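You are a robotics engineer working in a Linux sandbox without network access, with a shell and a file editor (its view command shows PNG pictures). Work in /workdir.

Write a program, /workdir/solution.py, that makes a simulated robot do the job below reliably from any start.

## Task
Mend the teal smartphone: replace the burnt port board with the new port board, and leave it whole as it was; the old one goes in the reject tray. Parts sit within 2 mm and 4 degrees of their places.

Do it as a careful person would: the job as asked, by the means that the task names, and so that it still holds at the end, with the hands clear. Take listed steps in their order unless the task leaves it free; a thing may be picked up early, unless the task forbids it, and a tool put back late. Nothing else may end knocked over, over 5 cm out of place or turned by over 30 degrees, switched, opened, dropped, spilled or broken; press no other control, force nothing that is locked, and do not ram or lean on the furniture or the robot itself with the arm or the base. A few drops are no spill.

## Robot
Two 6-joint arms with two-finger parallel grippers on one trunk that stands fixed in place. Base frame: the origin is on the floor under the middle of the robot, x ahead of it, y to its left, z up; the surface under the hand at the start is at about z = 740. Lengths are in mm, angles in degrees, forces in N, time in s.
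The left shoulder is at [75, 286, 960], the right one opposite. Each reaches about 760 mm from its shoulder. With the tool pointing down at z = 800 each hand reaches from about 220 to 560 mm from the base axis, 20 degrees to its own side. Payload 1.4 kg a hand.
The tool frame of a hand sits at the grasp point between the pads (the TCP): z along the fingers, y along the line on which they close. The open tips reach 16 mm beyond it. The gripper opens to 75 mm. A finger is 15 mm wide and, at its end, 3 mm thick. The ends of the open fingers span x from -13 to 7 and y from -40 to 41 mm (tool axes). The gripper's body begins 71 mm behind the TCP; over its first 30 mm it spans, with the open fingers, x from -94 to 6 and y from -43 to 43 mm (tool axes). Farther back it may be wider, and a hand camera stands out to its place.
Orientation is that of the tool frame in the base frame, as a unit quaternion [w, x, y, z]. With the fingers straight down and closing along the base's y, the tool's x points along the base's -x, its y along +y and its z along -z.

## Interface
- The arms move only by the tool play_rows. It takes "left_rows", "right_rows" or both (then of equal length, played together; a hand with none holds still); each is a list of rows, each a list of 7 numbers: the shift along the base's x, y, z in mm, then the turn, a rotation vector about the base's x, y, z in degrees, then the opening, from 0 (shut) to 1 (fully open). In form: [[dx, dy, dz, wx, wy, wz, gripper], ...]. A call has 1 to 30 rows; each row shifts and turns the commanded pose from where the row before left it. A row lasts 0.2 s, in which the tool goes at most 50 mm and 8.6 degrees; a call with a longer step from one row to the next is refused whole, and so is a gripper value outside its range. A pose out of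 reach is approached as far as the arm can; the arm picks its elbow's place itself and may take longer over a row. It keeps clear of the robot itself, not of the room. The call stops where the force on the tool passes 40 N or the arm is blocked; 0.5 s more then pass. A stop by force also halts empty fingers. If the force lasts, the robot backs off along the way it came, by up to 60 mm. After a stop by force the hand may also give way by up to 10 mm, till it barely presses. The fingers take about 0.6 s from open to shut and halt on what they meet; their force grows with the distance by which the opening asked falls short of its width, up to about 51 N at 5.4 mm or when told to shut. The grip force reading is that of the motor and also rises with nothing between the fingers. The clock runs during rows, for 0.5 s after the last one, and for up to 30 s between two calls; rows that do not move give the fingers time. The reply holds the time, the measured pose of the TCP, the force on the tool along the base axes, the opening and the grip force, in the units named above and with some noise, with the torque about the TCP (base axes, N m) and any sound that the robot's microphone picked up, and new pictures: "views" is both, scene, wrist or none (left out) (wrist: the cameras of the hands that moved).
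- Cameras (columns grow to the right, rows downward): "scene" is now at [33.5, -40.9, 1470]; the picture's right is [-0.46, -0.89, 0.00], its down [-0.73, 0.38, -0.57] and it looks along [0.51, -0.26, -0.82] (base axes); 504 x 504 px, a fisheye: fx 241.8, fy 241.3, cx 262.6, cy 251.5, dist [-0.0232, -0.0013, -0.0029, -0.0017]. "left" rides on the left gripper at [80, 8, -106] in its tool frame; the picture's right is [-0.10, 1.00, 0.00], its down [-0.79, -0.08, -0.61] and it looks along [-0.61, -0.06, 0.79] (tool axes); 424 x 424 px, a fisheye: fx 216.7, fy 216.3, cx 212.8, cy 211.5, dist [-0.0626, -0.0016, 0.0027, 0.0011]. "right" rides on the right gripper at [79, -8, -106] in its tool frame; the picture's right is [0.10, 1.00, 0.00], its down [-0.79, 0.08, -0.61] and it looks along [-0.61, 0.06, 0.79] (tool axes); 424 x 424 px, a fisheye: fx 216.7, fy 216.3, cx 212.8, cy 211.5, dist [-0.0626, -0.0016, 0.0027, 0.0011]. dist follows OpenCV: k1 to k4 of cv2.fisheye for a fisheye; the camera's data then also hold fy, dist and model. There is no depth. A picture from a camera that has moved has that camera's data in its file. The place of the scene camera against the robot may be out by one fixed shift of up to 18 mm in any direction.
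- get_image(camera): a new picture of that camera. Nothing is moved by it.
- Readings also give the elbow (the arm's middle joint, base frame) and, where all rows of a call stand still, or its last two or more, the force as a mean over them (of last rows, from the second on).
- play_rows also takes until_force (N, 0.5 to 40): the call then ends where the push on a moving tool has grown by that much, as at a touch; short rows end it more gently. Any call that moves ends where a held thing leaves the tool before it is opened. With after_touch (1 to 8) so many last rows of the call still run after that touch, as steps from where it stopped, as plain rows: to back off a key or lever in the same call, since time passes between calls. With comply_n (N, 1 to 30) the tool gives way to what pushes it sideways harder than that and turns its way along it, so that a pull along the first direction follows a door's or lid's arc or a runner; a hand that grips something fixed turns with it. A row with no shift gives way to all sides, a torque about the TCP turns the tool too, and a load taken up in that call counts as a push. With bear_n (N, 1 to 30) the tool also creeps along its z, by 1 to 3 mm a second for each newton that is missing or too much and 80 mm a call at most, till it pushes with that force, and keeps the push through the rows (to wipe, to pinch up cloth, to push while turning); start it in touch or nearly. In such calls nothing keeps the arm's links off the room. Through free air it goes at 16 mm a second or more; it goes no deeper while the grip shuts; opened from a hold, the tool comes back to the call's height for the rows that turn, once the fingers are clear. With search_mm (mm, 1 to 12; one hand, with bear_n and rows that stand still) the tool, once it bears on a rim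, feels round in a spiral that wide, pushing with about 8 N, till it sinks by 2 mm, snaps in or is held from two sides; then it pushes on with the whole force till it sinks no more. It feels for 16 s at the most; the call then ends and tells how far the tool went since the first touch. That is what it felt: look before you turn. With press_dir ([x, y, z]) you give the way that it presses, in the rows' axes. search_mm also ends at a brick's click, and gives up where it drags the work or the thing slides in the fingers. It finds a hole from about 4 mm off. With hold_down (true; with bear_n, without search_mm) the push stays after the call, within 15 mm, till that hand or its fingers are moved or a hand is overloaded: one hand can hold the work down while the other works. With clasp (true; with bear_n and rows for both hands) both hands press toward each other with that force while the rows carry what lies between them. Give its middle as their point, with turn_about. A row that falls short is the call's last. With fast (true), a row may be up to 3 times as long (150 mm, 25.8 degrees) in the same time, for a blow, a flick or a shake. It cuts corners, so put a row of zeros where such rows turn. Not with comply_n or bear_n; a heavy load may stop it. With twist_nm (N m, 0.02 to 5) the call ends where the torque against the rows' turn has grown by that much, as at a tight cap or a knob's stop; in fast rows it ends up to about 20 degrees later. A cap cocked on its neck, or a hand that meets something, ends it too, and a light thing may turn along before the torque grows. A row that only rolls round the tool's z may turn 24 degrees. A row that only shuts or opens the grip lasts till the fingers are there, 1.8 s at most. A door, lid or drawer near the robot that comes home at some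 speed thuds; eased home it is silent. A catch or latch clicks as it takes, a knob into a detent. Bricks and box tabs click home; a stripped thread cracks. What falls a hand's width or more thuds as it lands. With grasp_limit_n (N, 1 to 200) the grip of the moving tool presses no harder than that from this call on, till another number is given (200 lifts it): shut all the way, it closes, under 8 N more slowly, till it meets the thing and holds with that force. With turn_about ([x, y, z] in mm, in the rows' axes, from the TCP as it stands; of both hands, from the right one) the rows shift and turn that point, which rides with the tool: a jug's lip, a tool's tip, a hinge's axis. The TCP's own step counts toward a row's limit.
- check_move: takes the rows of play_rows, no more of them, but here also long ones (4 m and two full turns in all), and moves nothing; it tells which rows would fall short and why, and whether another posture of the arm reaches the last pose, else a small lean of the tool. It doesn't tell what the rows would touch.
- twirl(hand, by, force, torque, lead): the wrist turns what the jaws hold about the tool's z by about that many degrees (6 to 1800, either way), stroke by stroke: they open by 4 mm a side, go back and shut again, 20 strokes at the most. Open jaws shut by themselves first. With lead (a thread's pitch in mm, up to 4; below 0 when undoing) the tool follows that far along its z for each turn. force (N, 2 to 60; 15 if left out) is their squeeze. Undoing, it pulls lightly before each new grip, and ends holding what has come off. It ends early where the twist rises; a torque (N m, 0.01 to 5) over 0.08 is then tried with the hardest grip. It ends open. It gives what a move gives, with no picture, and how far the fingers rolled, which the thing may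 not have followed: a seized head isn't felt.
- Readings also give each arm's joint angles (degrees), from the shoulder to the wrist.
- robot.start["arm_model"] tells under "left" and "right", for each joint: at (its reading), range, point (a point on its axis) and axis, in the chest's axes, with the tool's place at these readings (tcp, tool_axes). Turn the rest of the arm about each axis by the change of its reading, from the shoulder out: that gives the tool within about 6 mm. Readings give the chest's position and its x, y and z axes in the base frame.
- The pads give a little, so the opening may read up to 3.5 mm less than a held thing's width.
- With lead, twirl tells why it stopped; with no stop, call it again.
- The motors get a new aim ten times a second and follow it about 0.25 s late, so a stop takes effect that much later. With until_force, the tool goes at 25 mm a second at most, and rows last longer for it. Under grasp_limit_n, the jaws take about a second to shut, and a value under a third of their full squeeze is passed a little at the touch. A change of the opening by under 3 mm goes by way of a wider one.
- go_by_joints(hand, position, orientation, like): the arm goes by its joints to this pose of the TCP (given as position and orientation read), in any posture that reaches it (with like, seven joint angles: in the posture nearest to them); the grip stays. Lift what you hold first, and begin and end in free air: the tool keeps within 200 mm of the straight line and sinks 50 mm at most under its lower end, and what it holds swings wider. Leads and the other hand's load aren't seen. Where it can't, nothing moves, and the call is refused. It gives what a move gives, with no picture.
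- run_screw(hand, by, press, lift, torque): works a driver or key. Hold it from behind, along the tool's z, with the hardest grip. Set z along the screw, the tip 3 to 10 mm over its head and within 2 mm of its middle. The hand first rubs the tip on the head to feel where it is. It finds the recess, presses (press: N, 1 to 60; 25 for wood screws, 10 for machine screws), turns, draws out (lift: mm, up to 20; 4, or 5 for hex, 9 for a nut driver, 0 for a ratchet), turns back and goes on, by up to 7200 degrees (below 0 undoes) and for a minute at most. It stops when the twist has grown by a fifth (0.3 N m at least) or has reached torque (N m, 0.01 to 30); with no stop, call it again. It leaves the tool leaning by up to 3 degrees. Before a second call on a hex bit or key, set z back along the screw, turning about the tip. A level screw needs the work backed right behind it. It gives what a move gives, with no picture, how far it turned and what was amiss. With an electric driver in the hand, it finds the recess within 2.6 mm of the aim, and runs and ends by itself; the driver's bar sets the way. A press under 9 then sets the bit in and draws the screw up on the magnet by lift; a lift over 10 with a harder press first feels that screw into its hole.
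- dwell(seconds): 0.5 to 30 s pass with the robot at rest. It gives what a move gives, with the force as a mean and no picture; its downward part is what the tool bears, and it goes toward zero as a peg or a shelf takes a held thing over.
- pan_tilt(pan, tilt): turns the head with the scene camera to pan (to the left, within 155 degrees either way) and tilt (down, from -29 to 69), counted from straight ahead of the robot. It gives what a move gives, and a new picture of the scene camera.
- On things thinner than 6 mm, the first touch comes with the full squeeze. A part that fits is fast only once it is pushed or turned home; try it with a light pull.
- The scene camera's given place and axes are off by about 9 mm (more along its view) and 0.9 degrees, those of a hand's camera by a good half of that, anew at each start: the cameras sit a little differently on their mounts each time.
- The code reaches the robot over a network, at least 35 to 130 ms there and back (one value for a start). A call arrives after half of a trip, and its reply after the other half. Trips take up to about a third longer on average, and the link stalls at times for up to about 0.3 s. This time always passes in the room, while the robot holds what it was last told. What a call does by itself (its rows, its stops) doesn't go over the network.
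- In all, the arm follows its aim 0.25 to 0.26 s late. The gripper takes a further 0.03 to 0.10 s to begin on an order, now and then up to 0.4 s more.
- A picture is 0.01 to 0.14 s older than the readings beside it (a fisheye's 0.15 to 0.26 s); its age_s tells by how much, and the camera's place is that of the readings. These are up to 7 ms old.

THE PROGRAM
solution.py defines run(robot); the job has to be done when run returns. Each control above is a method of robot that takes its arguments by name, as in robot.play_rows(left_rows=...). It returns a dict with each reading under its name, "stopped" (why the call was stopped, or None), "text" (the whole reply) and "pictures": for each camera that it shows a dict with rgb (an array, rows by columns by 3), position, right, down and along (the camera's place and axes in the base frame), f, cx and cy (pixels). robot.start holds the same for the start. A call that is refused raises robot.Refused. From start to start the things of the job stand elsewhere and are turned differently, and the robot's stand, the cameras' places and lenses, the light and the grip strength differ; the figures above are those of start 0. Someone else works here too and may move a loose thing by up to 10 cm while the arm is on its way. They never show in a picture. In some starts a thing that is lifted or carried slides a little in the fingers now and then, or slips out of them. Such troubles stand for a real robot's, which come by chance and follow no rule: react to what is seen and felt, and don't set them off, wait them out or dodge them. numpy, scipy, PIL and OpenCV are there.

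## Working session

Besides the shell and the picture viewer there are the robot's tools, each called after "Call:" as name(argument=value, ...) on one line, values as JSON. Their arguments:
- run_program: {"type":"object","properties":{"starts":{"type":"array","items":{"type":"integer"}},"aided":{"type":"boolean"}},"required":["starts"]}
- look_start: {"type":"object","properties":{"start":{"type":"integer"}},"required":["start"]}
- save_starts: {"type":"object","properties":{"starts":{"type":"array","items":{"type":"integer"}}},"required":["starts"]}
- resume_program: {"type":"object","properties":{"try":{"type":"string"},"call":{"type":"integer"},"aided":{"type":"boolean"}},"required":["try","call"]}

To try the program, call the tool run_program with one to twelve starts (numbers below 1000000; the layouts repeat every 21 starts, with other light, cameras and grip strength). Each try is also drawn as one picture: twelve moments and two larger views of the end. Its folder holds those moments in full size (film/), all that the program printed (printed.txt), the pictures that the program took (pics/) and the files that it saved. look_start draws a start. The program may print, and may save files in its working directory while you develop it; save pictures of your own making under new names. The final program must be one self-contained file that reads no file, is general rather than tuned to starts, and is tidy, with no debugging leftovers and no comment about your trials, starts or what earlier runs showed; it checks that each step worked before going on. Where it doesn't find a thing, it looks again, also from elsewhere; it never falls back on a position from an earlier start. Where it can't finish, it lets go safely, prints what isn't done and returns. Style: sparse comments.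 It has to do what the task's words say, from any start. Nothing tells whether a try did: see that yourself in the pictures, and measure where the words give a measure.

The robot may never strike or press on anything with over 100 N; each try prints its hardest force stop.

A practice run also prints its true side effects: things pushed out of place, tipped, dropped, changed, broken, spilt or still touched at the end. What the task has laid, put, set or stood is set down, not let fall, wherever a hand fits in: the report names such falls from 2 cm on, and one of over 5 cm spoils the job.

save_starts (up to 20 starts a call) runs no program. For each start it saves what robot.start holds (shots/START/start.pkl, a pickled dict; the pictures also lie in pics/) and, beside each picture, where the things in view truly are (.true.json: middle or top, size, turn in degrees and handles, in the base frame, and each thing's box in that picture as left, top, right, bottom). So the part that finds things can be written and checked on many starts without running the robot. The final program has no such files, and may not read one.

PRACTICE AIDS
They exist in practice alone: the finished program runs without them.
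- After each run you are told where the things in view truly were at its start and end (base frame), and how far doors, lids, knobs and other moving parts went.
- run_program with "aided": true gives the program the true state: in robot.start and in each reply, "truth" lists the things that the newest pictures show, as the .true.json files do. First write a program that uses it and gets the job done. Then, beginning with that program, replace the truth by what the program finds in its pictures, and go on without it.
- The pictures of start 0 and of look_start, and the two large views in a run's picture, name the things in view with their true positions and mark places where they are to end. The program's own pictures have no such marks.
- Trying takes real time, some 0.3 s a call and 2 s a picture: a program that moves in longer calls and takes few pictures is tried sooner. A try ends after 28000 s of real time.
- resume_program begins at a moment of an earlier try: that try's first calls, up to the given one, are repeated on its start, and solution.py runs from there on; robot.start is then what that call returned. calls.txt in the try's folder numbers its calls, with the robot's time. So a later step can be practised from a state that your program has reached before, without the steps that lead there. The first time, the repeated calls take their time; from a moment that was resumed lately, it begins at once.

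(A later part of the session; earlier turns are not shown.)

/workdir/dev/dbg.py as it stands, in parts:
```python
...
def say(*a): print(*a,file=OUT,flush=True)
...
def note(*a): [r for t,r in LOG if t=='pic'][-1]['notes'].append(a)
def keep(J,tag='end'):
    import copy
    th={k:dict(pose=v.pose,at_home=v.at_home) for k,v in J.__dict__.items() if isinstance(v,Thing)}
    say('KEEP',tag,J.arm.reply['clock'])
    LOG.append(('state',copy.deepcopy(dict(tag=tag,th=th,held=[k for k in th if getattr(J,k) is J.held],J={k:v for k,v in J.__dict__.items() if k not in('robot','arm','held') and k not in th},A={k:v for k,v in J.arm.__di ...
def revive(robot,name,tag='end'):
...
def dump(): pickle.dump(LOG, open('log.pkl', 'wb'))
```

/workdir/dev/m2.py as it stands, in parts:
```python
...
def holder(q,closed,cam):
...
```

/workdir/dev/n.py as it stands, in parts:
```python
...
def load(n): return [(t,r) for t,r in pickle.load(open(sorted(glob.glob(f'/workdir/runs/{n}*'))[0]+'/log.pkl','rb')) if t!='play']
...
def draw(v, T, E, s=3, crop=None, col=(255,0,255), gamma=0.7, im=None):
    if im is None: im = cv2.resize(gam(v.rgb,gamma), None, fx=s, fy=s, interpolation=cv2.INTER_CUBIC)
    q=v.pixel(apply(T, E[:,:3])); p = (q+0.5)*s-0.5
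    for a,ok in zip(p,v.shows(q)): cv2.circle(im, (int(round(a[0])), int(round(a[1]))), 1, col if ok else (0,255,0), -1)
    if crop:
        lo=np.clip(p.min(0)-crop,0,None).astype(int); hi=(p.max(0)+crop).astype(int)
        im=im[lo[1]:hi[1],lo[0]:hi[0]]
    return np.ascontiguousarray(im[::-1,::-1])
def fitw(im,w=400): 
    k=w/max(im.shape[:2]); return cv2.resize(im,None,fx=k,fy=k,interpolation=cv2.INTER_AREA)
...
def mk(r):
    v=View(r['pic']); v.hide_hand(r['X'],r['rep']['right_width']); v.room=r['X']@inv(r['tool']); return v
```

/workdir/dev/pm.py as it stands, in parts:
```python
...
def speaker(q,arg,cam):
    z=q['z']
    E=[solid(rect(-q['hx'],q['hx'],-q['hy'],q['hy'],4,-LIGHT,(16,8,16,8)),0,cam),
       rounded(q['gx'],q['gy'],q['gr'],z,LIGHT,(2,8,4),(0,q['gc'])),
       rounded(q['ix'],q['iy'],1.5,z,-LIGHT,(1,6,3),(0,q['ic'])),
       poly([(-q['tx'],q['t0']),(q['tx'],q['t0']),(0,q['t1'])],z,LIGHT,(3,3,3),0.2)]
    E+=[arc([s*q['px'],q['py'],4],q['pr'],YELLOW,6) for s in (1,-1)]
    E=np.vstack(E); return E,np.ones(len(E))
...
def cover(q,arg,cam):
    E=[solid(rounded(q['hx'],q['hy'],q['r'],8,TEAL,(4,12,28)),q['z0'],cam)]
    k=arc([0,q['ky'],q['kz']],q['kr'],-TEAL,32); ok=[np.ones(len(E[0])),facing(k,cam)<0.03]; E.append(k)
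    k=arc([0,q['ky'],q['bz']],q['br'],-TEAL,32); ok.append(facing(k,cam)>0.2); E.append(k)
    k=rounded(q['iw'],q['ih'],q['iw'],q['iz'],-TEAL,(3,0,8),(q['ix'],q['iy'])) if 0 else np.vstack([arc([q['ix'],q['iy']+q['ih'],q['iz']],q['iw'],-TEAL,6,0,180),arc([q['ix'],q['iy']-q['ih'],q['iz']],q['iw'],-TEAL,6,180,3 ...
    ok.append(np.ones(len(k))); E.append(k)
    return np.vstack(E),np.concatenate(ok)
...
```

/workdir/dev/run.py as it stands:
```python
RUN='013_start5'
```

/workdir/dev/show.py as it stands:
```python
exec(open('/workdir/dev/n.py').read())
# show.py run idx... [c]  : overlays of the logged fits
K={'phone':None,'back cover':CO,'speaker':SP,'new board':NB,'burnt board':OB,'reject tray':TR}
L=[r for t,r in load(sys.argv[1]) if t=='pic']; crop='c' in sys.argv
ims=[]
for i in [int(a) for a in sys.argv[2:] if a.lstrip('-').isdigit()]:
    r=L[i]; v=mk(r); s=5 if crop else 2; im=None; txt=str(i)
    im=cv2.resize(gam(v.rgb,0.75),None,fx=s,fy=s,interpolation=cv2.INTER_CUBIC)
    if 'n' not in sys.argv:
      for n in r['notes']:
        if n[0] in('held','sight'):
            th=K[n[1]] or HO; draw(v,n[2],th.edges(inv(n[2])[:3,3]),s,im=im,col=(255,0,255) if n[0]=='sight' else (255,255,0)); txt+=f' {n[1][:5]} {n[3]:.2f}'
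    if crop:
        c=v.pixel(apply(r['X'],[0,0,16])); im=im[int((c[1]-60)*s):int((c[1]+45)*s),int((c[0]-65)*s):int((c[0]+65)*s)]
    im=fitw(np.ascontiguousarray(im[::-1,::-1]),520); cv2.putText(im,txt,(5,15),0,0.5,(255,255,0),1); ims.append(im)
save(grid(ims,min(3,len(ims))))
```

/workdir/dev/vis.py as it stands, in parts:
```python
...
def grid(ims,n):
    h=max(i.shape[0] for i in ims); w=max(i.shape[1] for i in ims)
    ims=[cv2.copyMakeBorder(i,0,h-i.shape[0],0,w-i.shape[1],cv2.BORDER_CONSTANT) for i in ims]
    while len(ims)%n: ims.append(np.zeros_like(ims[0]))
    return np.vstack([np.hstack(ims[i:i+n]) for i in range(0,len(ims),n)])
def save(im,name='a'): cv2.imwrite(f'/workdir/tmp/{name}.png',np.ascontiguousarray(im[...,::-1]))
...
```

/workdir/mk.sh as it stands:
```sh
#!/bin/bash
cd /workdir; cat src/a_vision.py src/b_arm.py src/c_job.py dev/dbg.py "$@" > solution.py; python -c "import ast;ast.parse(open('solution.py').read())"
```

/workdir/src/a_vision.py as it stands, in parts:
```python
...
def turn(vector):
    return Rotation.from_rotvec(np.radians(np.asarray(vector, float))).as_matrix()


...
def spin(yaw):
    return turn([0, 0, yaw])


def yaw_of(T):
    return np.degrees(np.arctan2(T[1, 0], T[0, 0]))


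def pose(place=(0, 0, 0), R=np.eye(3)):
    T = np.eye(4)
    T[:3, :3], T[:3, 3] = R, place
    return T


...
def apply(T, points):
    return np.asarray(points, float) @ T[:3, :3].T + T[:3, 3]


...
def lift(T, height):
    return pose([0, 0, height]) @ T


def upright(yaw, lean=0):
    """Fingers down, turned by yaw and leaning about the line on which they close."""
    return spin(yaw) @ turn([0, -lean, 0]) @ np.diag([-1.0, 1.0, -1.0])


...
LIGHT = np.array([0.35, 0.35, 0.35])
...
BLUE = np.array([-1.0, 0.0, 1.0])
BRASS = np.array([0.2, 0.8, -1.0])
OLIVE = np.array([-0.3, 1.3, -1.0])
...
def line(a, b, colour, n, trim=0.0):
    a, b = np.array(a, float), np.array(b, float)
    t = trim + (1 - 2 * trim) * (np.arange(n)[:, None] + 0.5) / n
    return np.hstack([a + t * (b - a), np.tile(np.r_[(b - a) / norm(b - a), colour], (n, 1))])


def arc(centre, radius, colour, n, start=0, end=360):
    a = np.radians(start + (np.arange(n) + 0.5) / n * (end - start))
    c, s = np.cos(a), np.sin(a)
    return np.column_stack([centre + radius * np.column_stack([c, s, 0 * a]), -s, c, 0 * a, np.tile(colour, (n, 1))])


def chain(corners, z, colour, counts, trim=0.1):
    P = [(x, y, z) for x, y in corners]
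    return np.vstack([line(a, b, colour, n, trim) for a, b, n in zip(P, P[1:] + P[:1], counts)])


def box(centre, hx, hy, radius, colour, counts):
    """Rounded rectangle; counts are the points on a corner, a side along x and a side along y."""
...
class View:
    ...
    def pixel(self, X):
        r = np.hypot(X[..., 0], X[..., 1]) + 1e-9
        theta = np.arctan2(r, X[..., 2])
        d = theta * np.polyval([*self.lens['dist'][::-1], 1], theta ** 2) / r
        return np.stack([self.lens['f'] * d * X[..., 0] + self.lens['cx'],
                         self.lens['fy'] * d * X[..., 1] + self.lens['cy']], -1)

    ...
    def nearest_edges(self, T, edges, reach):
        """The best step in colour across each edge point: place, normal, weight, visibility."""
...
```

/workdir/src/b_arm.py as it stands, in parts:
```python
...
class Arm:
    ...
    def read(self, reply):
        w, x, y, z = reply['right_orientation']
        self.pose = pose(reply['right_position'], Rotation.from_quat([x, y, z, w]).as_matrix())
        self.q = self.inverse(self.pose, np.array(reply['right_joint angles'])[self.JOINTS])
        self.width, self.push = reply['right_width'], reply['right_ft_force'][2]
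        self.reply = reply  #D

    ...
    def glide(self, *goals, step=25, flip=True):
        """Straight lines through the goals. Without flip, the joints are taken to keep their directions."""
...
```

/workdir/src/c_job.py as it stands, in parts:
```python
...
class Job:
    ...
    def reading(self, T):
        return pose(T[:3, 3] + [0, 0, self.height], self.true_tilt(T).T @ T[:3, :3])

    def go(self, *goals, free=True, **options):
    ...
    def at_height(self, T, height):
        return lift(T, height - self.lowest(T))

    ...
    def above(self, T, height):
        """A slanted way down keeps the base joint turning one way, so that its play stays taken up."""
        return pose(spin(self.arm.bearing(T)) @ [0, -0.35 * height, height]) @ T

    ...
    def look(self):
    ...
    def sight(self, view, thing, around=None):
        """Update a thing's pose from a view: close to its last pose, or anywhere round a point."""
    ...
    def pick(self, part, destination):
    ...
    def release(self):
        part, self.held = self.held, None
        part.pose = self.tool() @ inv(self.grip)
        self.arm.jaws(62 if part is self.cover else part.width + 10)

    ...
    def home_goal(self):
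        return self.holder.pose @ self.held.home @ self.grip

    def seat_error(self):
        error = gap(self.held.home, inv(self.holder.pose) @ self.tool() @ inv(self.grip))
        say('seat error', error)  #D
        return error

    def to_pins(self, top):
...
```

Call:
resume_program(try="013_start5", call=91)

```text
start 5: the program ran to its end; ended at 214 s after 48 calls; force stops 0; side effects: ph holder is still touched; ph port is still touched; picture: runs/019_start5/film.png
truly, at the start (base frame, mm): new port board middle [335.0, 50.0, 759.0], turned -90.0 degrees; back cover middle [405.0, -115.0, 782.0], turned -90.0 degrees; scrap top [440.0, 90.0, 752.0], turned -90.0 degrees; phone holder middle [405.0, -115.0, 761.0], turned -90.0 degrees; blue job board middle [385.0, -115.0, 772.0], turned -90.0 degrees; reject tray middle [440.0, 90.0, 759.0], turned -90.0 degrees; folded blue t-shirt middle [301.0, 399.0, 769.0], turned -179.0 degrees; folded blue t-shirt middle [305.0, 393.0, 749.0], turned 179.0 degrees; blue t-shirt middle [512.0, -545.0, 796.0], its own corners (two of the hem, then the upper outer ends) [[449.0, -605.0, 745.0], [497.0, -598.0, 745.0], [631.0, -550.0, 745.0], [512.0, -640.0, 745.0]], the middle of its top edge [579.0, -540.0, 815.0], 11% lying open; phone repair leaflet middle [691.0, -18.0, 873.0], turned -90.0 degrees; wash tub middle [521.0, -545.0, 762.0], turned 90.0 degrees
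truly, at the end (base frame, mm): new port board middle [405.0, -52.0, 775.0], turned -91.0 degrees; speaker box middle [318.0, -256.0, 750.0], turned -90.0 degrees; back cover middle [405.0, -310.0, 762.0], turned -90.0 degrees; burnt port board middle [443.0, 90.0, 754.0], turned -34.0 degrees; scrap top [440.0, 90.0, 752.0], turned -90.0 degrees; phone holder middle [405.0, -115.0, 761.0], turned -90.0 degrees; blue job board middle [385.0, -115.0, 772.0], turned -90.0 degrees; reject tray middle [440.0, 90.0, 759.0], turned -90.0 degrees; folded blue t-shirt middle [301.0, 399.0, 769.0], turned -179.0 degrees; folded blue t-shirt middle [305.0, 393.0, 749.0], turned 179.0 degrees; phone repair leaflet middle [691.0, -18.0, 873.0], turned -90.0 degrees; red t-shirt middle [600.0, 449.0, 788.0], its own corners (two of the hem, then the upper outer ends) [[714.0, 400.0, 746.0], [594.0, 406.0, 746.0], [616.0, 357.0, 746.0], [697.0, 487.0, 777.0]], the middle of its top edge [652.0, 464.0, 824.0], 12% lying open; wash tub middle [602.0, 458.0, 762.0], turned 90.0 degrees
```

```bash
cd /workdir; grep -E 'HOP|>>' runs/019_start5/out.txt | cut -c1-200
```

```text
HOP 0 [0. 0. 0.] [-2.6  0.3  4.   2.4  0.2  0.8] 7.8 heard: popheard: pop
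HOP 1 [ 1.5 -0.2  0. ] [-0.3  0.6  2.9  2.3  0.3  0.5] 6.6 heard: popheard: pop
HOP 2 [ 1.5 -0.2  0. ] [-1.6 -0.5  4.5  0.3  0.1  0.2] 8.3 heard: popheard: pop
HOP 3 [2.5 0.1 0. ] [-0.6  0.2  3.5  1.9 -0.6 -0.2] 7.6 heard: popheard: pop
HOP 4 [ 2.8 -0.   0. ] [ 0.5  0.   3.2 -1.9  0.5  0. ] 6.8 heard: popheard: pop
HOP 5 [ 2.5 -0.   0. ] [-0.5  0.4  2.5  1.5 -0.8  0.3] 7.7 heard: popheard: pop
HOP 6 [ 2.5 -0.   0. ] [-0.2  0.3  2.7 -0.2 -0.3  0.1] 5.0 heard: popheard: pop
HOP 7 [ 2.5 -0.   0. ] [ 0.3 -1.7  4.2 -1.7 -0.3  0. ] 5.9 heard: popheard: pop
HOP 8 [2.3 1.  0. ] [-0.   0.4  2.4 -0.4  0.3  0.8] 7.5 heard: popheard: pop
HOP 9 [2.3 1.  0. ] [-0.7 -0.6  3.9  1.2  0.2  0.3] 7.1 heard: popheard: pop
HOP 10 [2.8 1.4 0. ] [-0.5  0.9  3.1  2.9 -0.6 -0.3] 7.6 heard: popheard: pop
HOP 11 [3.1 0.8 0. ] [-0.5 -1.6  4.2 -4.1 -0.7 -0.3] 6.3 heard: popheard: pop
HOP 12 [3.4 1.8 0. ] [0.2 0.6 2.5 2.3 0.  0.3] 5.6 heard: popheard: pop
HOP 13 [3.4 1.8 0. ] [-0.4  1.   2.9  2.  -0.2 -0.1] 6.0 heard: popheard: pop
HOP 14 [3.4 1.8 0. ] [-0.4  0.6  3.   0.  -0.4  0. ] 6.2 heard: popheard: pop
HOP 15 [3.6 1.4 0. ] [ 0.8 -1.7  4.3 -4.3 -0.2  0.2] 6.4 heard: popheard: pop
HOP 16 [3.2 2.4 0. ] [-1.4 -0.7  3.8  1.1 -0.2  0.7] 7.4 heard: popheard: pop
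HOP 17 [4.  2.8 0. ] [-0.4  0.8  2.9  2.2 -0.1 -0.2] 6.4 heard: popheard: pop
HOP 18 [4.  2.8 0. ] [ 1.3  0.6  4.2 -0.6  0.5  0.1] 7.3 heard: popheard: pop
HOP 19 [3.2 2.5 0. ] [-0.1 -1.2  4.4 -1.4 -0.6  0.1] 7.9 heard: popheard: pop
HOP 20 [3.3 3.2 0. ] [-1.1  1.5  4.2 -2.5 -0.8 -0.3] 5.8 heard: popheard: pop
HOP 21 [3.9 2.3 0. ] [-1.2  0.5  4.1  2.5 -0.   0.5] 8.0 heard: popheard: pop
HOP 22 [4.6 1.9 0. ] [ 0.3 -0.7  4.4  0.4  0.5  0.3] 6.4 heard: popheard: pop
HOP 23 [4.5 2.4 0. ] [ 0.1 -0.6  4.  -0.7 -0.4 -0.2] 6.6 heard: popheard: pop
```

```bash
cd /workdir; cat > dev/e10.py <<'E'

def run(robot):
    J=revive(robot,RUN); A=J.arm
    def hops(top,thr,n=10):
        bias=np.array([0,0,0.])
        for k in range(n):
            G=pose(bias)@lift(J.home_goal(),top); A.heard=''
            A.glide(*([J.reading(lift(G,5))] if k else []),J.reading(J.above(G,12)),J.reading(G),J.reading(lift(G,-10)),step=4)
            J.sight(J.look(),J.holder); e=J.seat_error(); say('HOP',k,bias,e,A.push,A.heard)
            if e[2]<thr or A.heard: return G
            bias-=0.6*J.holder.pose[:3,:3]@(e[:3]*[1,1,0])
        return G
    def press(G):
        for d in (18,26,34,42,50):
            if A.heard or A.push>22: break
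            J.go(lift(G,-d),step=3,free=False,flip=False); J.sight(J.look(),J.holder); say('PRESS',d,J.seat_error(),A.push,A.heard)
        J.go(lift(G,-8),step=8,free=False,flip=False)
    def tour(tag):
        for y,h,l,yaw in ((63,26,0,90),(63,32,14,90),(70,32,26,90),(80,55,0,90),(110,45,0,90),(90,60,12,60)):
            if tag=='cover': y,h=y-50,h+35
            J.go(J.at_height(J.holder.pose@pose([0,y,0],upright(yaw,l)),h)); v=J.look(); J.sight(v,J.holder); note('tour',tag)
    try:
        np.set_printoptions(precision=1)
        G=hops(6.5,3.0); J.release(); J.go(lift(G,14),step=4); tour('new'); keep(J,'new in')
        J.pick(J.speaker,J.holder.pose@J.speaker.home); keep(J,'speaker held')
        J.to_pins(3.5); keep(J,'speaker pins'); G=hops(3.5,1.5,6); press(G); J.release(); J.go(lift(G,14),step=4); tour('speaker'); keep(J,'speaker in')
        J.pick(J.cover,J.holder.pose@J.cover.home); keep(J,'cover held')
        J.to_pins(6); keep(J,'cover pins'); G=hops(6,1.5,4); press(G); J.release(); J.cover.at_home=True; J.go(lift(G,40),step=6); tour('cover')
    finally: keep(J); dump()
E
./mk.sh dev/run.py dev/e10.py
```

```text
(no output)
```

Call:
resume_program(try="013_start5", call=91)

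```text
start 5: the program crashed; ended at 202 s after 64 calls; force stops 0; side effects: ph cover is still touched; picture: runs/020_start5/film.png
truly, at the start (base frame, mm): new port board middle [335.0, 50.0, 759.0], turned -90.0 degrees; back cover middle [405.0, -115.0, 782.0], turned -90.0 degrees; scrap top [440.0, 90.0, 752.0], turned -90.0 degrees; phone holder middle [405.0, -115.0, 761.0], turned -90.0 degrees; blue job board middle [385.0, -115.0, 772.0], turned -90.0 degrees; reject tray middle [440.0, 90.0, 759.0], turned -90.0 degrees; folded blue t-shirt middle [301.0, 399.0, 769.0], turned -179.0 degrees; folded blue t-shirt middle [305.0, 393.0, 749.0], turned 179.0 degrees; blue t-shirt middle [512.0, -545.0, 796.0], its own corners (two of the hem, then the upper outer ends) [[449.0, -605.0, 745.0], [497.0, -598.0, 745.0], [631.0, -550.0, 745.0], [512.0, -640.0, 745.0]], the middle of its top edge [579.0, -540.0, 815.0], 11% lying open; phone repair leaflet middle [691.0, -18.0, 873.0], turned -90.0 degrees; wash tub middle [521.0, -545.0, 762.0], turned 90.0 degrees
truly, at the end (base frame, mm): speaker box middle [405.0, -51.0, 772.0], turned -90.0 degrees; back cover middle [409.0, -120.0, 811.0], turned -90.0 degrees; burnt port board middle [443.0, 90.0, 754.0], turned -34.0 degrees; scrap top [440.0, 90.0, 752.0], turned -90.0 degrees; phone holder middle [405.0, -115.0, 761.0], turned -90.0 degrees; blue job board middle [385.0, -115.0, 772.0], turned -90.0 degrees; reject tray middle [440.0, 90.0, 759.0], turned -90.0 degrees; folded blue t-shirt middle [301.0, 399.0, 769.0], turned -179.0 degrees; folded blue t-shirt middle [305.0, 393.0, 749.0], turned 179.0 degrees; phone repair leaflet middle [691.0, -18.0, 873.0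], turned -90.0 degrees; red t-shirt middle [600.0, 449.0, 788.0], its own corners (two of the hem, then the upper outer ends) [[714.0, 400.0, 746.0], [594.0, 406.0, 746.0], [616.0, 357.0, 746.0], [697.0, 487.0, 777.0]], the middle of its top edge [652.0, 464.0, 824.0], 12% lying open; wash tub middle [602.0, 458.0, 762.0], turned 90.0 degrees; blue t-shirt middle [512.0, -545.0, 796.0], its own corners (two of the hem, then the upper outer ends) [[449.0, -605.0, 745.0], [497.0, -598.0, 745.0], [631.0, -550.0, 745.0], [512.0, -640.0, 745.0]], the middle of its top edge [579.0, -540.0, 815.0], 11% lying open
Traceback (most recent call last):
  File "solution.py", line 838, in run
    J.to_pins(6); keep(J,'cover pins'); G=hops(6,1.5,4); press(G); J.release(); J.cover.at_home=True; J.go(lift(G,40),step=6); tour('cover')
    ~~~~~~~~~^^^
  File "solution.py", line 778, in to_pins
    raise Retry
<run_path>.Retry
```

```bash
cd /workdir; grep -E 'HOP|>>|PRESS|KEEP|miss|held' runs/020_start5/out.txt | cut -c1-200
```

```text
  held new board 0.9 [ 0.   0.3 -0.3  0.6 -0.6 -0.2]
HOP 0 [0. 0. 0.] [-3.5  0.9  4.1  1.  -0.4  0. ] 7.7 
  held new board 0.86 [-0.   0.1  0.2  3.2  0.5  0.6]
HOP 1 [ 2.1 -0.6  0. ] [-0.4  0.1  2.9  3.3  0.2  0.7] 6.2 
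KEEP new in 145.0
miss [ 0.3 -1.1  0.2]
KEEP speaker held 159.9
  held speaker 0.93 [-0.1 -0.1  0.2 -1.6  0.4  0.3]
  held speaker 0.9 [-0.   0.1 -0.2 -0.   0.1 -0. ]
  held speaker 0.94 [ 0.  -0.2  0.3  0.  -0.2  0.3]
KEEP speaker pins 166.8
   >> None ['heard: snap']
  held speaker 0.96 [-0.   0.  -0.1 -0.3  0.3 -0.2]
HOP 0 [0. 0. 0.] [-0.  -0.2  0.3 -0.1 -0.4 -0.1] 5.1 heard: snap
KEEP speaker in 183.8
miss [ 0.8 -0.2 -0.5]
KEEP cover held 199.3
  held back cover 0.81 [ 0.   0.6 -0.3 -0.7 -0.4  0.1]
KEEP end 201.9
```

```bash
cd /workdir; tail -8 runs/020_start5/out.txt; python dev/show.py 020_start5 2 3 6 13 14 -1
```

```text
go [ 405. -303.   40.] [-0.9 -0.1 -1.5 -0.   0.2 -0. ] -1.4 34.0 197.6
go [ 404. -303.   68.] [-2.1  0.  -0.2 -0.1  0.1 -0. ] -2.1 34.0 199.3
KEEP cover held 199.3
go [ 407. -113.   76.] [-0.4  0.8  0.1  0.2  0.4  0. ] -0.8 34.0 201.9
look 22
  held back cover 0.81 [ 0.   0.6 -0.3 -0.7 -0.4  0.1]
  sight phone 0.66 [-1.  -0.3 -2.9 -0.9  0.4  0.1] [ 402.5 -114.6   -2.9] -0.3
KEEP end 201.9
```

View /workdir/tmp/a.png

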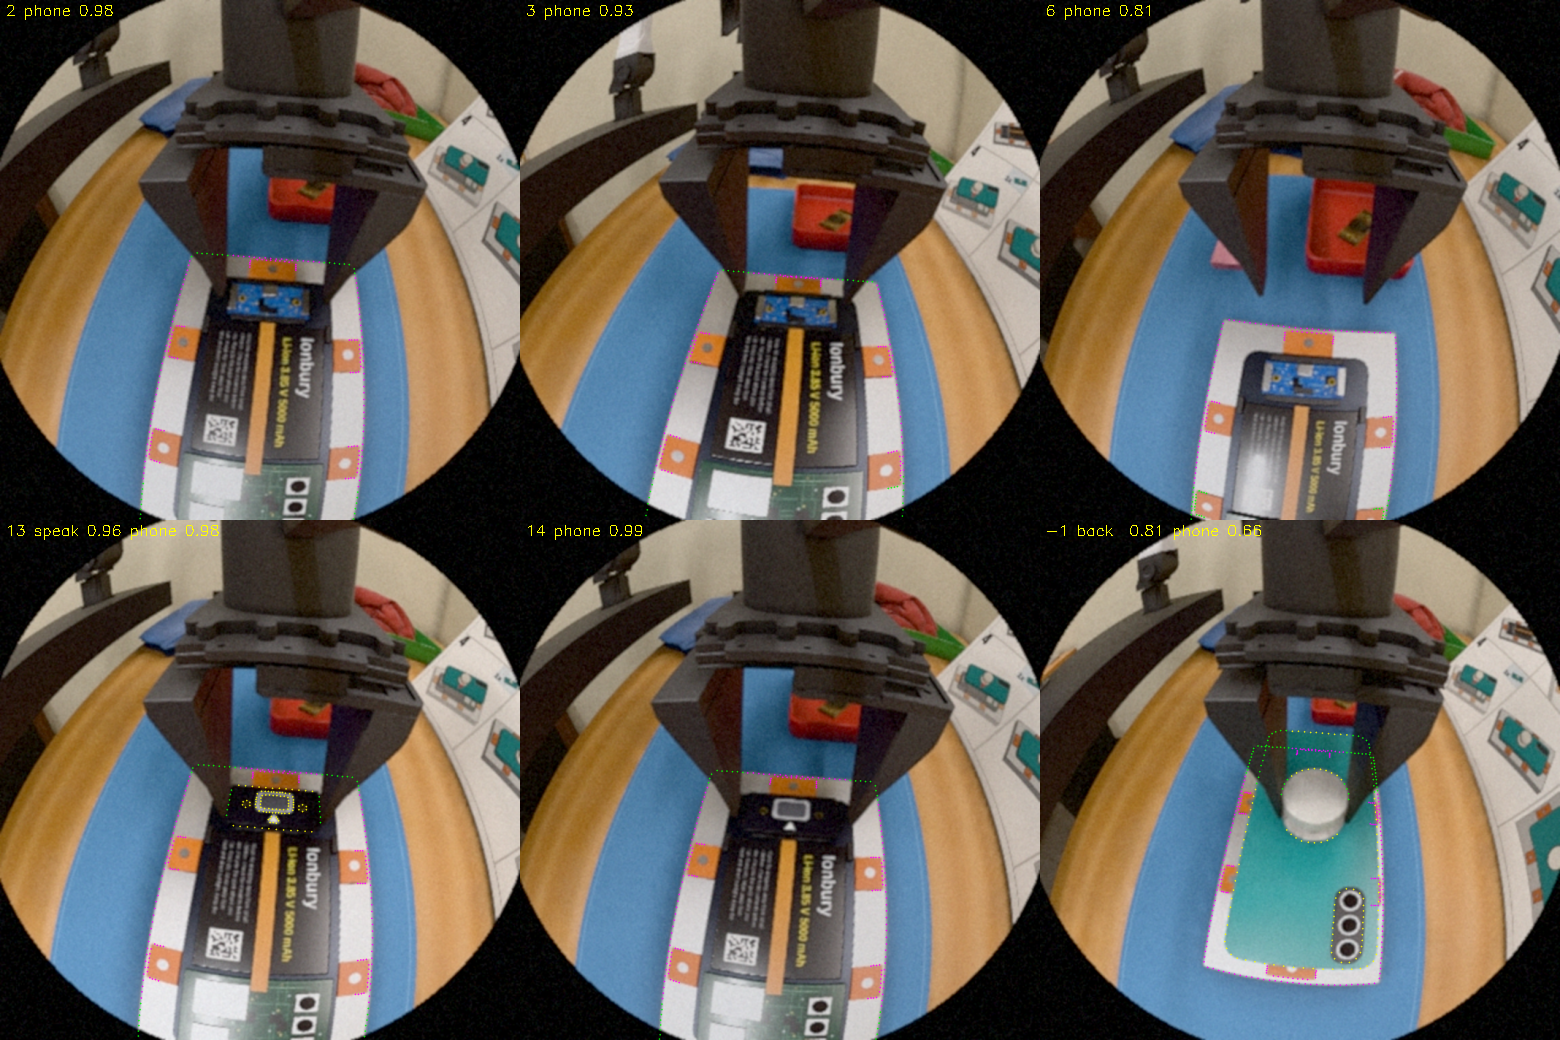

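```bash
cd /workdir; cat > dev/fit.py <<'E'
exec(open('/workdir/dev/n.py').read())
def newb(q,eye):
    rows=[line([-19,q['y0'],q['z0']],[19,q['y0'],q['z0']],BLUE,16), chain([(19,q['y1']),(4,q['y1']),(-4,q['y1']),(-19,q['y1'])],3,BLUE,(5,0,5)),
      chain([(-q['ux'],10.4),(-q['ux'],q['u0']),(q['ux'],q['u0']),(q['ux'],10.4)],q['uz'],-BLUE,(3,4,3)),
      chain([(q['l0'],q['m0']),(q['l1'],q['m0']),(q['l1'],q['m1']),(0,q['m1']),(q['l2'],-2.6),(q['l2'],q['m2']),(q['l0'],q['m2'])],q['lz'],[0,-.4,-.7],(5,2,3,0,2,1,5))]
    for s in (1,-1):
        rows+=[arc([q['px']*s,q['py'],q['pz']],q['pr'],BRASS,10),line([q['sx']*s,-8*s,q['sz']],[q['sx']*s,8*s,q['sz']],BLUE,8),line([q['hx']*s,-8*s,q['hz']],[q['hx']*s,8*s,q['hz']],-BLUE,8)]
    return np.vstack(rows)
NBq=dict(y0=-9.5,z0=1,y1=10,ux=4.5,u0=1.1,uz=4.5,l0=-6.1,l1=5.4,l2=-3,m0=-8.5,m1=-4.4,m2=1.6,lz=3.2,px=16,py=0,pz=3,pr=2.3,sx=19.2,sz=3.5,hx=23.2,hz=3)
def spk(q,eye):
    return np.vstack([line([-23,q['y0'],q['z0']],[23,q['y0'],q['z0']],-LIGHT,12),line([23,q['y1'],4],[-23,q['y1'],4],-LIGHT,12)]+[line([q['hx']*s,-11*s,q['hz']],[q['hx']*s,11*s,q['hz']],-LIGHT,6) for s in (1,-1)]+[
      box([0,q['gc'],q['z']],q['gx'],q['gy'],3.9,LIGHT,(2,8,4)),box([0,q['ic'],q['z']],q['ix'],q['iy'],1.5,-LIGHT,(1,6,3)),
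      chain([(-q['tx'],q['t0']),(q['tx'],q['t0']),(0,q['t1'])],q['tz'],LIGHT,(3,3,3),0.2),arc([q['px'],q['py'],4],2.3,BRASS,6),arc([-q['px'],q['py'],4],2.3,BRASS,6)])
SPq=dict(y0=-12.55,z0=0,y1=12.55,hx=25.56,hz=4,gc=2.62,z=4,gx=10.56,gy=7.06,ic=2.53,ix=7.83,iy=4.57,tx=4.08,t0=-10.9,t1=-5.45,tz=4,px=15.7,py=0)
def old(q,eye):
    return np.vstack([line([-22,q['y0'],q['z0']],[22,q['y0'],q['z0']],OLIVE,16),chain([(22,q['y1']),(9,q['y1']),(-9,q['y1']),(-22,q['y1'])],3,OLIVE,(6,0,6))]+[line([q['hx']*s,-9*s,q['hz']],[q['hx']*s,9*s,q['hz']],OLIVE,8) for s in (1,-1)]+[
      arc([q['px'],q['py'],3],q['pr'],BRASS,6),arc([-q['px'],q['py'],3],q['pr'],BRASS,6),arc([0,q['by'],3],q['br'],-BRASS,8,-40,30),arc([0,q['by'],3],q['br'],-BRASS,8,150,220)])
OBq=dict(y0=-10,z0=1,y1=10,hx=23,hz=3,px=16,py=0,pr=3,by=3.4,br=12)
def bundle(model,par,items):
    keys=list(par); p0=np.array([par[k] for k in keys],float); p=p0.copy(); X=np.zeros((len(items),6)); c=np.array([0,0,3.])
    mv=lambda T,x:T@pose(c+x[:3],turn(x[3:]))@pose(-c)
    M=lambda p:model(dict(zip(keys,p)),None)
    for reach in (3,3,2,2,2,2,2):
        E=M(p); dE=[M(p+0.01*v) for v in np.eye(len(p))]; n=len(p); A=np.zeros((n+6*len(items),)*2); b=np.zeros(len(A)); qs=[]
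        for i,(v,T,sig) in enumerate(items):
            h=v.nearest_edges(mv(T,X[i]),E,reach); f=lambda E,x:((v.pixel(apply(mv(T,x),E[:,:3]))-h[0])*h[1]).sum(1)
            e=f(E,X[i]); J=np.column_stack([(f(d,X[i])-e)/.01 for d in dE]+[(f(E,X[i]+.01*u)-e)/.01 for u in np.eye(6)])
            w=h[2]/(1+(4*e/reach)**2)**2; ix=np.r_[:n,n+6*i:n+6*i+6]
            A[np.ix_(ix,ix)]+=J.T@(J*w[:,None]); b[ix]+=J.T@(w*e); pr=(0.6/np.array(sig))**2; k=ix[n:]; A[k,k]+=pr; b[k]+=pr*X[i]
            qs.append(((h[2]>0)&(abs(e)<.7)).sum()/max(1,h[3].sum()))
        A[np.arange(n),np.arange(n)]+=0.3; b[:n]+=0.3*(p-p0)
        d=np.linalg.solve(A,b); p-=d[:n]; X-=d[n:].reshape(-1,6)
    print({k:round(float(x),2) for k,x in zip(keys,p)})
    for x,q,it in zip(X,qs,items): print('  ',round(q,2),x,it[2][2])
    return dict(zip(keys,p)),[mv(T,x) for (v,T,s),x in zip(items,X)]
def pics(n): return [r for t,r in load(n) if t=='pic']
def seated(n,idx,home):
    out=[]
    for i in idx:
        r=pics(n)[i]; v=mk(r); T=[x for x in r['notes'] if x[0]=='sight' and x[1]=='phone'][0][2]
        out.append((v,T@pose(home),(.25,.25,.15,.1,.1,.7)))
    return out
def loose(n,name,z):
    out=[]
    for r in pics(n):
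        for x in r['notes']:
            if x[0] in('sight','held') and x[1]==name and x[3]>0.6:
                v=mk(r); P=inv(v.room)@x[2]
                if x[0]=='sight': out.append((v,v.room@pose([*P[:2,3],z],spin(yaw_of(P))),(5,5,2,.6,.6,5)))
                elif name!='burnt board': out.append((v,r['X']@inv(r['grip']),(1,5,3,3,1,1)))
    return out
if __name__=='__main__':
    R=('013_start5','013_start1','013_start7'); ims=[]
    for model,par,items in ((newb,NBq,seated('020_start5',range(2,8),(0,63.5,19))+sum([loose(n,'new board',9) for n in R],[])),
       (spk,SPq,seated('020_start5',range(14,20),(0,63.5,22))+sum([seated(n,(9,10),(0,63.5,22))+loose(n,'speaker',0) for n in R],[])+loose('020_start5','speaker',0)),
       (old,OBq,seated(R[0],(14,15),(0,63.5,19))+seated(R[1],(16,17),(0,63.5,19))+seated(R[2],(14,15),(0,63.5,19))+sum([loose(n,'burnt board',4) for n in R],[]))):
        par,Ts=bundle(model,par,items)
        for i in np.linspace(0,len(items)-1,4).astype(int): ims.append(fitw(draw(items[i][0],Ts[i],model(par,0),6,30)))
    save(grid(ims,4))
E
python dev/fit.py
```

```text
{'y0': -10.4, 'z0': 2.11, 'y1': 9.49, 'ux': 4.46, 'u0': 1.41, 'uz': 4.3, 'l0': -6.04, 'l1': 5.33, 'l2': -2.89, 'm0': -8.48, 'm1': -4.55, 'm2': 1.12, 'lz': 3.55, 'px': 15.56, 'py': -0.36, 'pz': 3.3, 'pr': 2.24, 'sx': 19.14, 'sz': 3.66, 'hx': 23.26, 'hz': 4.09}
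   0.81 [-0.32 -0.11 -0.03  0.01 -0.    0.11] 0.15
   0.63 [-0.23  0.   -0.02 -0.01  0.   -0.22] 0.15
   0.47 [-0.2   0.1   0.02 -0.01  0.   -0.11] 0.15
   0.78 [-0.23 -0.06 -0.01  0.   -0.    0.26] 0.15
   0.82 [-0.29  0.09  0.01  0.   -0.    0.35] 0.15
   0.57 [-0.41 -0.1  -0.06  0.01 -0.    0.06] 0.15
   0.95 [ 0.34 -0.53  0.17 -0.11  0.03 -0.63] 2
   0.94 [ 0.15 -0.52 -0.34 -0.05  0.11 -0.46] 2
   0.95 [-0.01 -0.13  0.31 -0.14 -0.19  0.68] 2
   0.91 [-0.1  -0.54  1.9   0.33  0.22  0.2 ] 3
   0.94 [ 0.   -1.07  1.72  2.32  0.18  0.09] 3
   0.93 [-0.12 -1.08  1.74  2.85 -0.01  0.11] 3
   0.96 [-1.01 -1.45 -0.22 -0.22 -0.09  1.43] 2
   0.93 [ 0.11 -0.81 -0.61 -0.2  -0.06 -0.27] 2
   0.85 [ 0.12 -0.44  0.1  -0.13 -0.   -0.44] 2
   0.7 [-0.09  0.55  0.29  2.9   0.39 -0.21] 3
   0.76 [ 0.2  -1.68  0.91  3.84  0.5  -0.49] 3
   0.77 [ 0.05 -1.98  0.66  4.41  0.33 -0.55] 3
   0.97 [ 0.42 -0.63 -2.64 -0.06 -0.01 -0.66] 2
   0.92 [ 0.12 -0.15 -0.46 -0.11  0.03 -0.58] 2
   0.92 [ 0.18 -0.51 -0.14 -0.15 -0.01 -0.31] 2
   0.85 [ 0.01 -2.06  2.94  0.67  0.26 -0.26] 3
   0.89 [ 0.13 -1.18  1.83  1.48  0.08  0.24] 3
   0.89 [ 0.11 -1.1   1.8   3.94 -0.05  0.25] 3
{'y0': -12.6, 'z0': 0.38, 'y1': 12.46, 'hx': 25.61, 'hz': 4.12, 'gc': 2.66, 'z': 3.95, 'gx': 10.57, 'gy': 6.97, 'ic': 2.62, 'ix': 7.88, 'iy': 4.42, 'tx': 4.28, 't0': -10.74, 't1': -5.15, 'tz': 3.83, 'px': 15.68, 'py': 0.22}
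   0.86 [ 0.06  0.02  0.01  0.    0.   -0.06] 0.15
   0.8 [ 0.14 -0.03 -0.01 -0.    0.   -0.08] 0.15
   0.77 [ 0.17 -0.07 -0.04 -0.01 -0.    0.04] 0.15
   0.85 [-0.04  0.11  0.04  0.    0.   -0.16] 0.15
   0.67 [ 0.07  0.05  0.02  0.    0.   -0.07] 0.15
   0.8 [ 0.11 -0.02  0.03  0.01 -0.   -0.08] 0.15
   0.82 [0.1  0.04 0.02 0.   0.   0.02] 0.15
   0.81 [ 0.05  0.01  0.01  0.   -0.    0.11] 0.15
   0.95 [-0.    0.59 -0.3   0.26  0.06  0.15] 3
   0.99 [ 0.    0.23 -1.36 -0.15 -0.    0.01] 2
   0.83 [ 0.07 -0.02 -0.02 -0.01  0.   -0.11] 0.15
   0.86 [ 0.06 -0.08 -0.06 -0.01  0.   -0.09] 0.15
   0.85 [-0.2   1.98 -0.89 -0.51 -0.01  0.11] 3
   0.99 [ 0.01  0.08 -2.15 -0.21  0.09 -0.36] 2
   0.85 [ 0.01  0.02  0.02  0.    0.   -0.2 ] 0.15
   0.84 [-0.02 -0.    0.02  0.01  0.   -0.2 ] 0.15
   0.99 [-0.06 -0.15 -0.11  0.32 -0.25  0.28] 3
   1.0 [-0.01  0.2  -1.59 -0.13 -0.02 -0.14] 2
   0.97 [-0.01 -0.07 -3.27 -0.17 -0.01  0.08] 2
   0.97 [-0.01 -0.05 -3.5  -0.21 -0.06  0.11] 2
   0.95 [-0.03  0.    0.05 -0.27  0.    0.17] 3
   0.9 [ 0.01  0.08 -0.19  1.16  0.02  0.01] 3
   0.93 [ 0.02 -0.23  0.22  1.21 -0.2   0.25] 3
   0.95 [ 0.02 -0.04 -0.07  0.75  0.16 -0.18] 3
{'y0': -10.32, 'z0': 2.29, 'y1': 9.43, 'hx': 23.0, 'hz': 3.47, 'px': 16.05, 'py': -0.37, 'pr': 2.97, 'by': 2.71, 'br': 13.02}
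   0.69 [ 0.14  0.04  0.01  0.    0.   -0.05] 0.15
   0.74 [ 0.01 -0.07 -0.01 -0.    0.    0.04] 0.15
   0.51 [-0.05 -0.04 -0.03 -0.   -0.    0.02] 0.15
   0.39 [-0.08  0.01  0.01 -0.   -0.   -0.  ] 0.15
   0.68 [ 0.04  0.04  0.01  0.   -0.    0.09] 0.15
   0.72 [ 0.12 -0.07 -0.02 -0.    0.   -0.12] 0.15
   0.9 [-0.18 -0.03  1.29  0.13 -0.02  3.88] 2
   0.68 [ 0.43 -2.2  -2.04 -0.12 -0.02  1.37] 2
```

View /workdir/tmp/a.png

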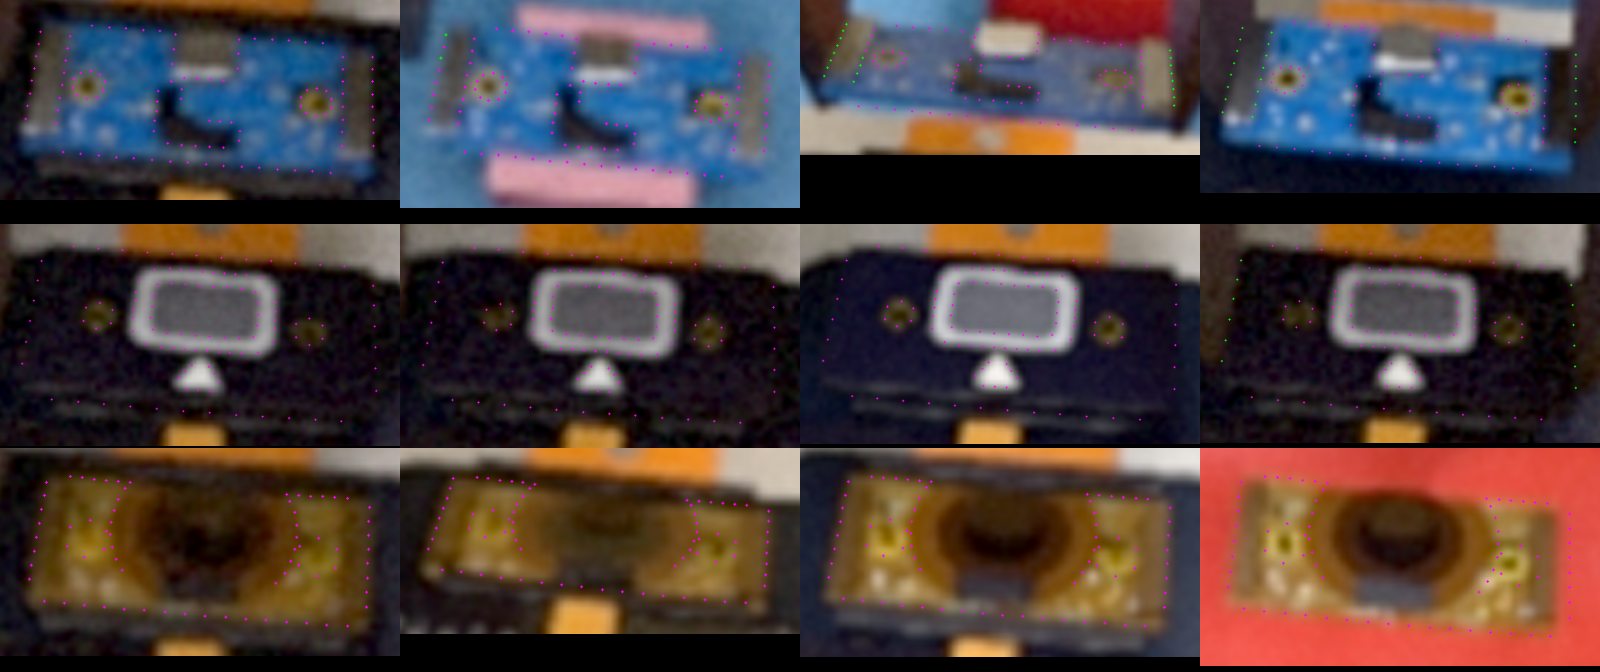

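```bash
cd /workdir; python - <<'E'
s=open('dev/fit.py').read()
s=s.replace("w=h[2]/(1+(4*e/reach)**2)**2; ix","w=h[2]/(1+(4*e/reach)**2)**2\n            if sig[2]<0.2 and model is not spk: w[:16]=0\n            ix")
s=s.replace("(1,5,3,3,1,1)","(1,5,3,6,1,1)").replace("NBq=dict(y0=-9.5,z0=1,","NBq=dict(y0=-10,z0=0,").replace("OBq=dict(y0=-10,z0=1,","OBq=dict(y0=-10,z0=0,")
open('dev/fit.py','w').write(s)
E
python dev/fit.py | grep -v '0.15$' | head -22; python dev/fit.py | tail -9
```

```text
{'y0': -10.03, 'z0': 0.59, 'y1': 9.12, 'ux': 4.51, 'u0': 1.62, 'uz': 3.22, 'l0': -6.1, 'l1': 5.37, 'l2': -2.93, 'm0': -8.32, 'm1': -4.37, 'm2': 1.36, 'lz': 2.47, 'px': 15.67, 'py': -0.13, 'pz': 2.19, 'pr': 2.26, 'sx': 19.2, 'sz': 3.08, 'hx': 23.37, 'hz': 3.37}
   0.95 [ 0.21 -0.2   0.12 -0.06  0.02 -0.61] 2
   0.94 [ 0.1  -0.13 -0.38 -0.    0.1  -0.44] 2
   0.93 [-0.03  0.21  0.43 -0.1  -0.17  0.71] 2
   0.91 [-0.09 -0.23  2.12 -0.25  0.23  0.24] 3
   0.94 [ 0.01 -0.68  1.86  2.28  0.2   0.16] 3
   0.93 [-0.09 -0.6   1.72  2.89 -0.02  0.16] 3
   0.95 [-0.79 -0.95 -0.23 -0.17 -0.06  1.61] 2
   0.86 [ 0.07  0.18 -0.41 -0.09 -0.06 -0.3 ] 2
   0.84 [ 0.04  0.71  0.4  -0.09  0.03 -0.61] 2
   0.73 [-0.12  1.24  0.74  0.37  0.63 -0.36] 3
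   0.77 [ 0.17 -0.16  1.15  4.81  0.36 -0.58] 3
   0.77 [ 0.02 -0.43  0.9   5.43  0.3  -0.6 ] 3
   0.97 [ 0.3  -0.33 -2.68 -0.   -0.04 -0.64] 2
   0.92 [ 0.01  0.22 -0.45 -0.08  0.02 -0.56] 2
   0.92 [ 0.09 -0.09 -0.07 -0.16 -0.03 -0.23] 2
   0.88 [-0.03 -1.84  3.29  0.16  0.27 -0.27] 3
   0.89 [ 0.08 -0.94  2.17  1.    0.1   0.25] 3
   0.88 [ 0.03 -0.72  1.95  4.11 -0.01  0.28] 3
{'y0': -12.59, 'z0': 0.37, 'y1': 12.45, 'hx': 25.61, 'hz': 4.12, 'gc': 2.66, 'z': 3.95, 'gx': 10.57, 'gy': 6.97, 'ic': 2.62, 'ix': 7.88, 'iy': 4.42, 'tx': 4.28, 't0': -10.73, 't1': -5.15, 'tz': 3.83, 'px': 15.69, 'py': 0.22}
   0.95 [-0.    0.61 -0.34  0.34  0.06  0.15] 3
   0.99 [ 0.    0.23 -1.36 -0.14  0.    0.01] 2
{'y0': -9.76, 'z0': 0.0, 'y1': 9.35, 'hx': 23.0, 'hz': 3.5, 'px': 16.04, 'py': -0.52, 'pr': 2.93, 'by': 2.6, 'br': 13.0}
   0.72 [ 0.15  0.09  0.02  0.    0.   -0.07] 0.15
   0.69 [ 0.01 -0.04 -0.01 -0.    0.    0.  ] 0.15
   0.47 [-0.05 -0.13 -0.06 -0.    0.   -0.03] 0.15
   0.26 [-0.07 -0.04 -0.02 -0.    0.   -0.04] 0.15
   0.68 [ 0.04  0.12  0.02  0.   -0.    0.05] 0.15
   0.62 [ 0.14 -0.08 -0.02 -0.    0.   -0.19] 0.15
   0.9 [-0.18  0.29  1.18  0.08 -0.05  4.1 ] 2
   0.62 [ 0.42 -1.93 -2.1  -0.09 -0.01  1.33] 2
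```

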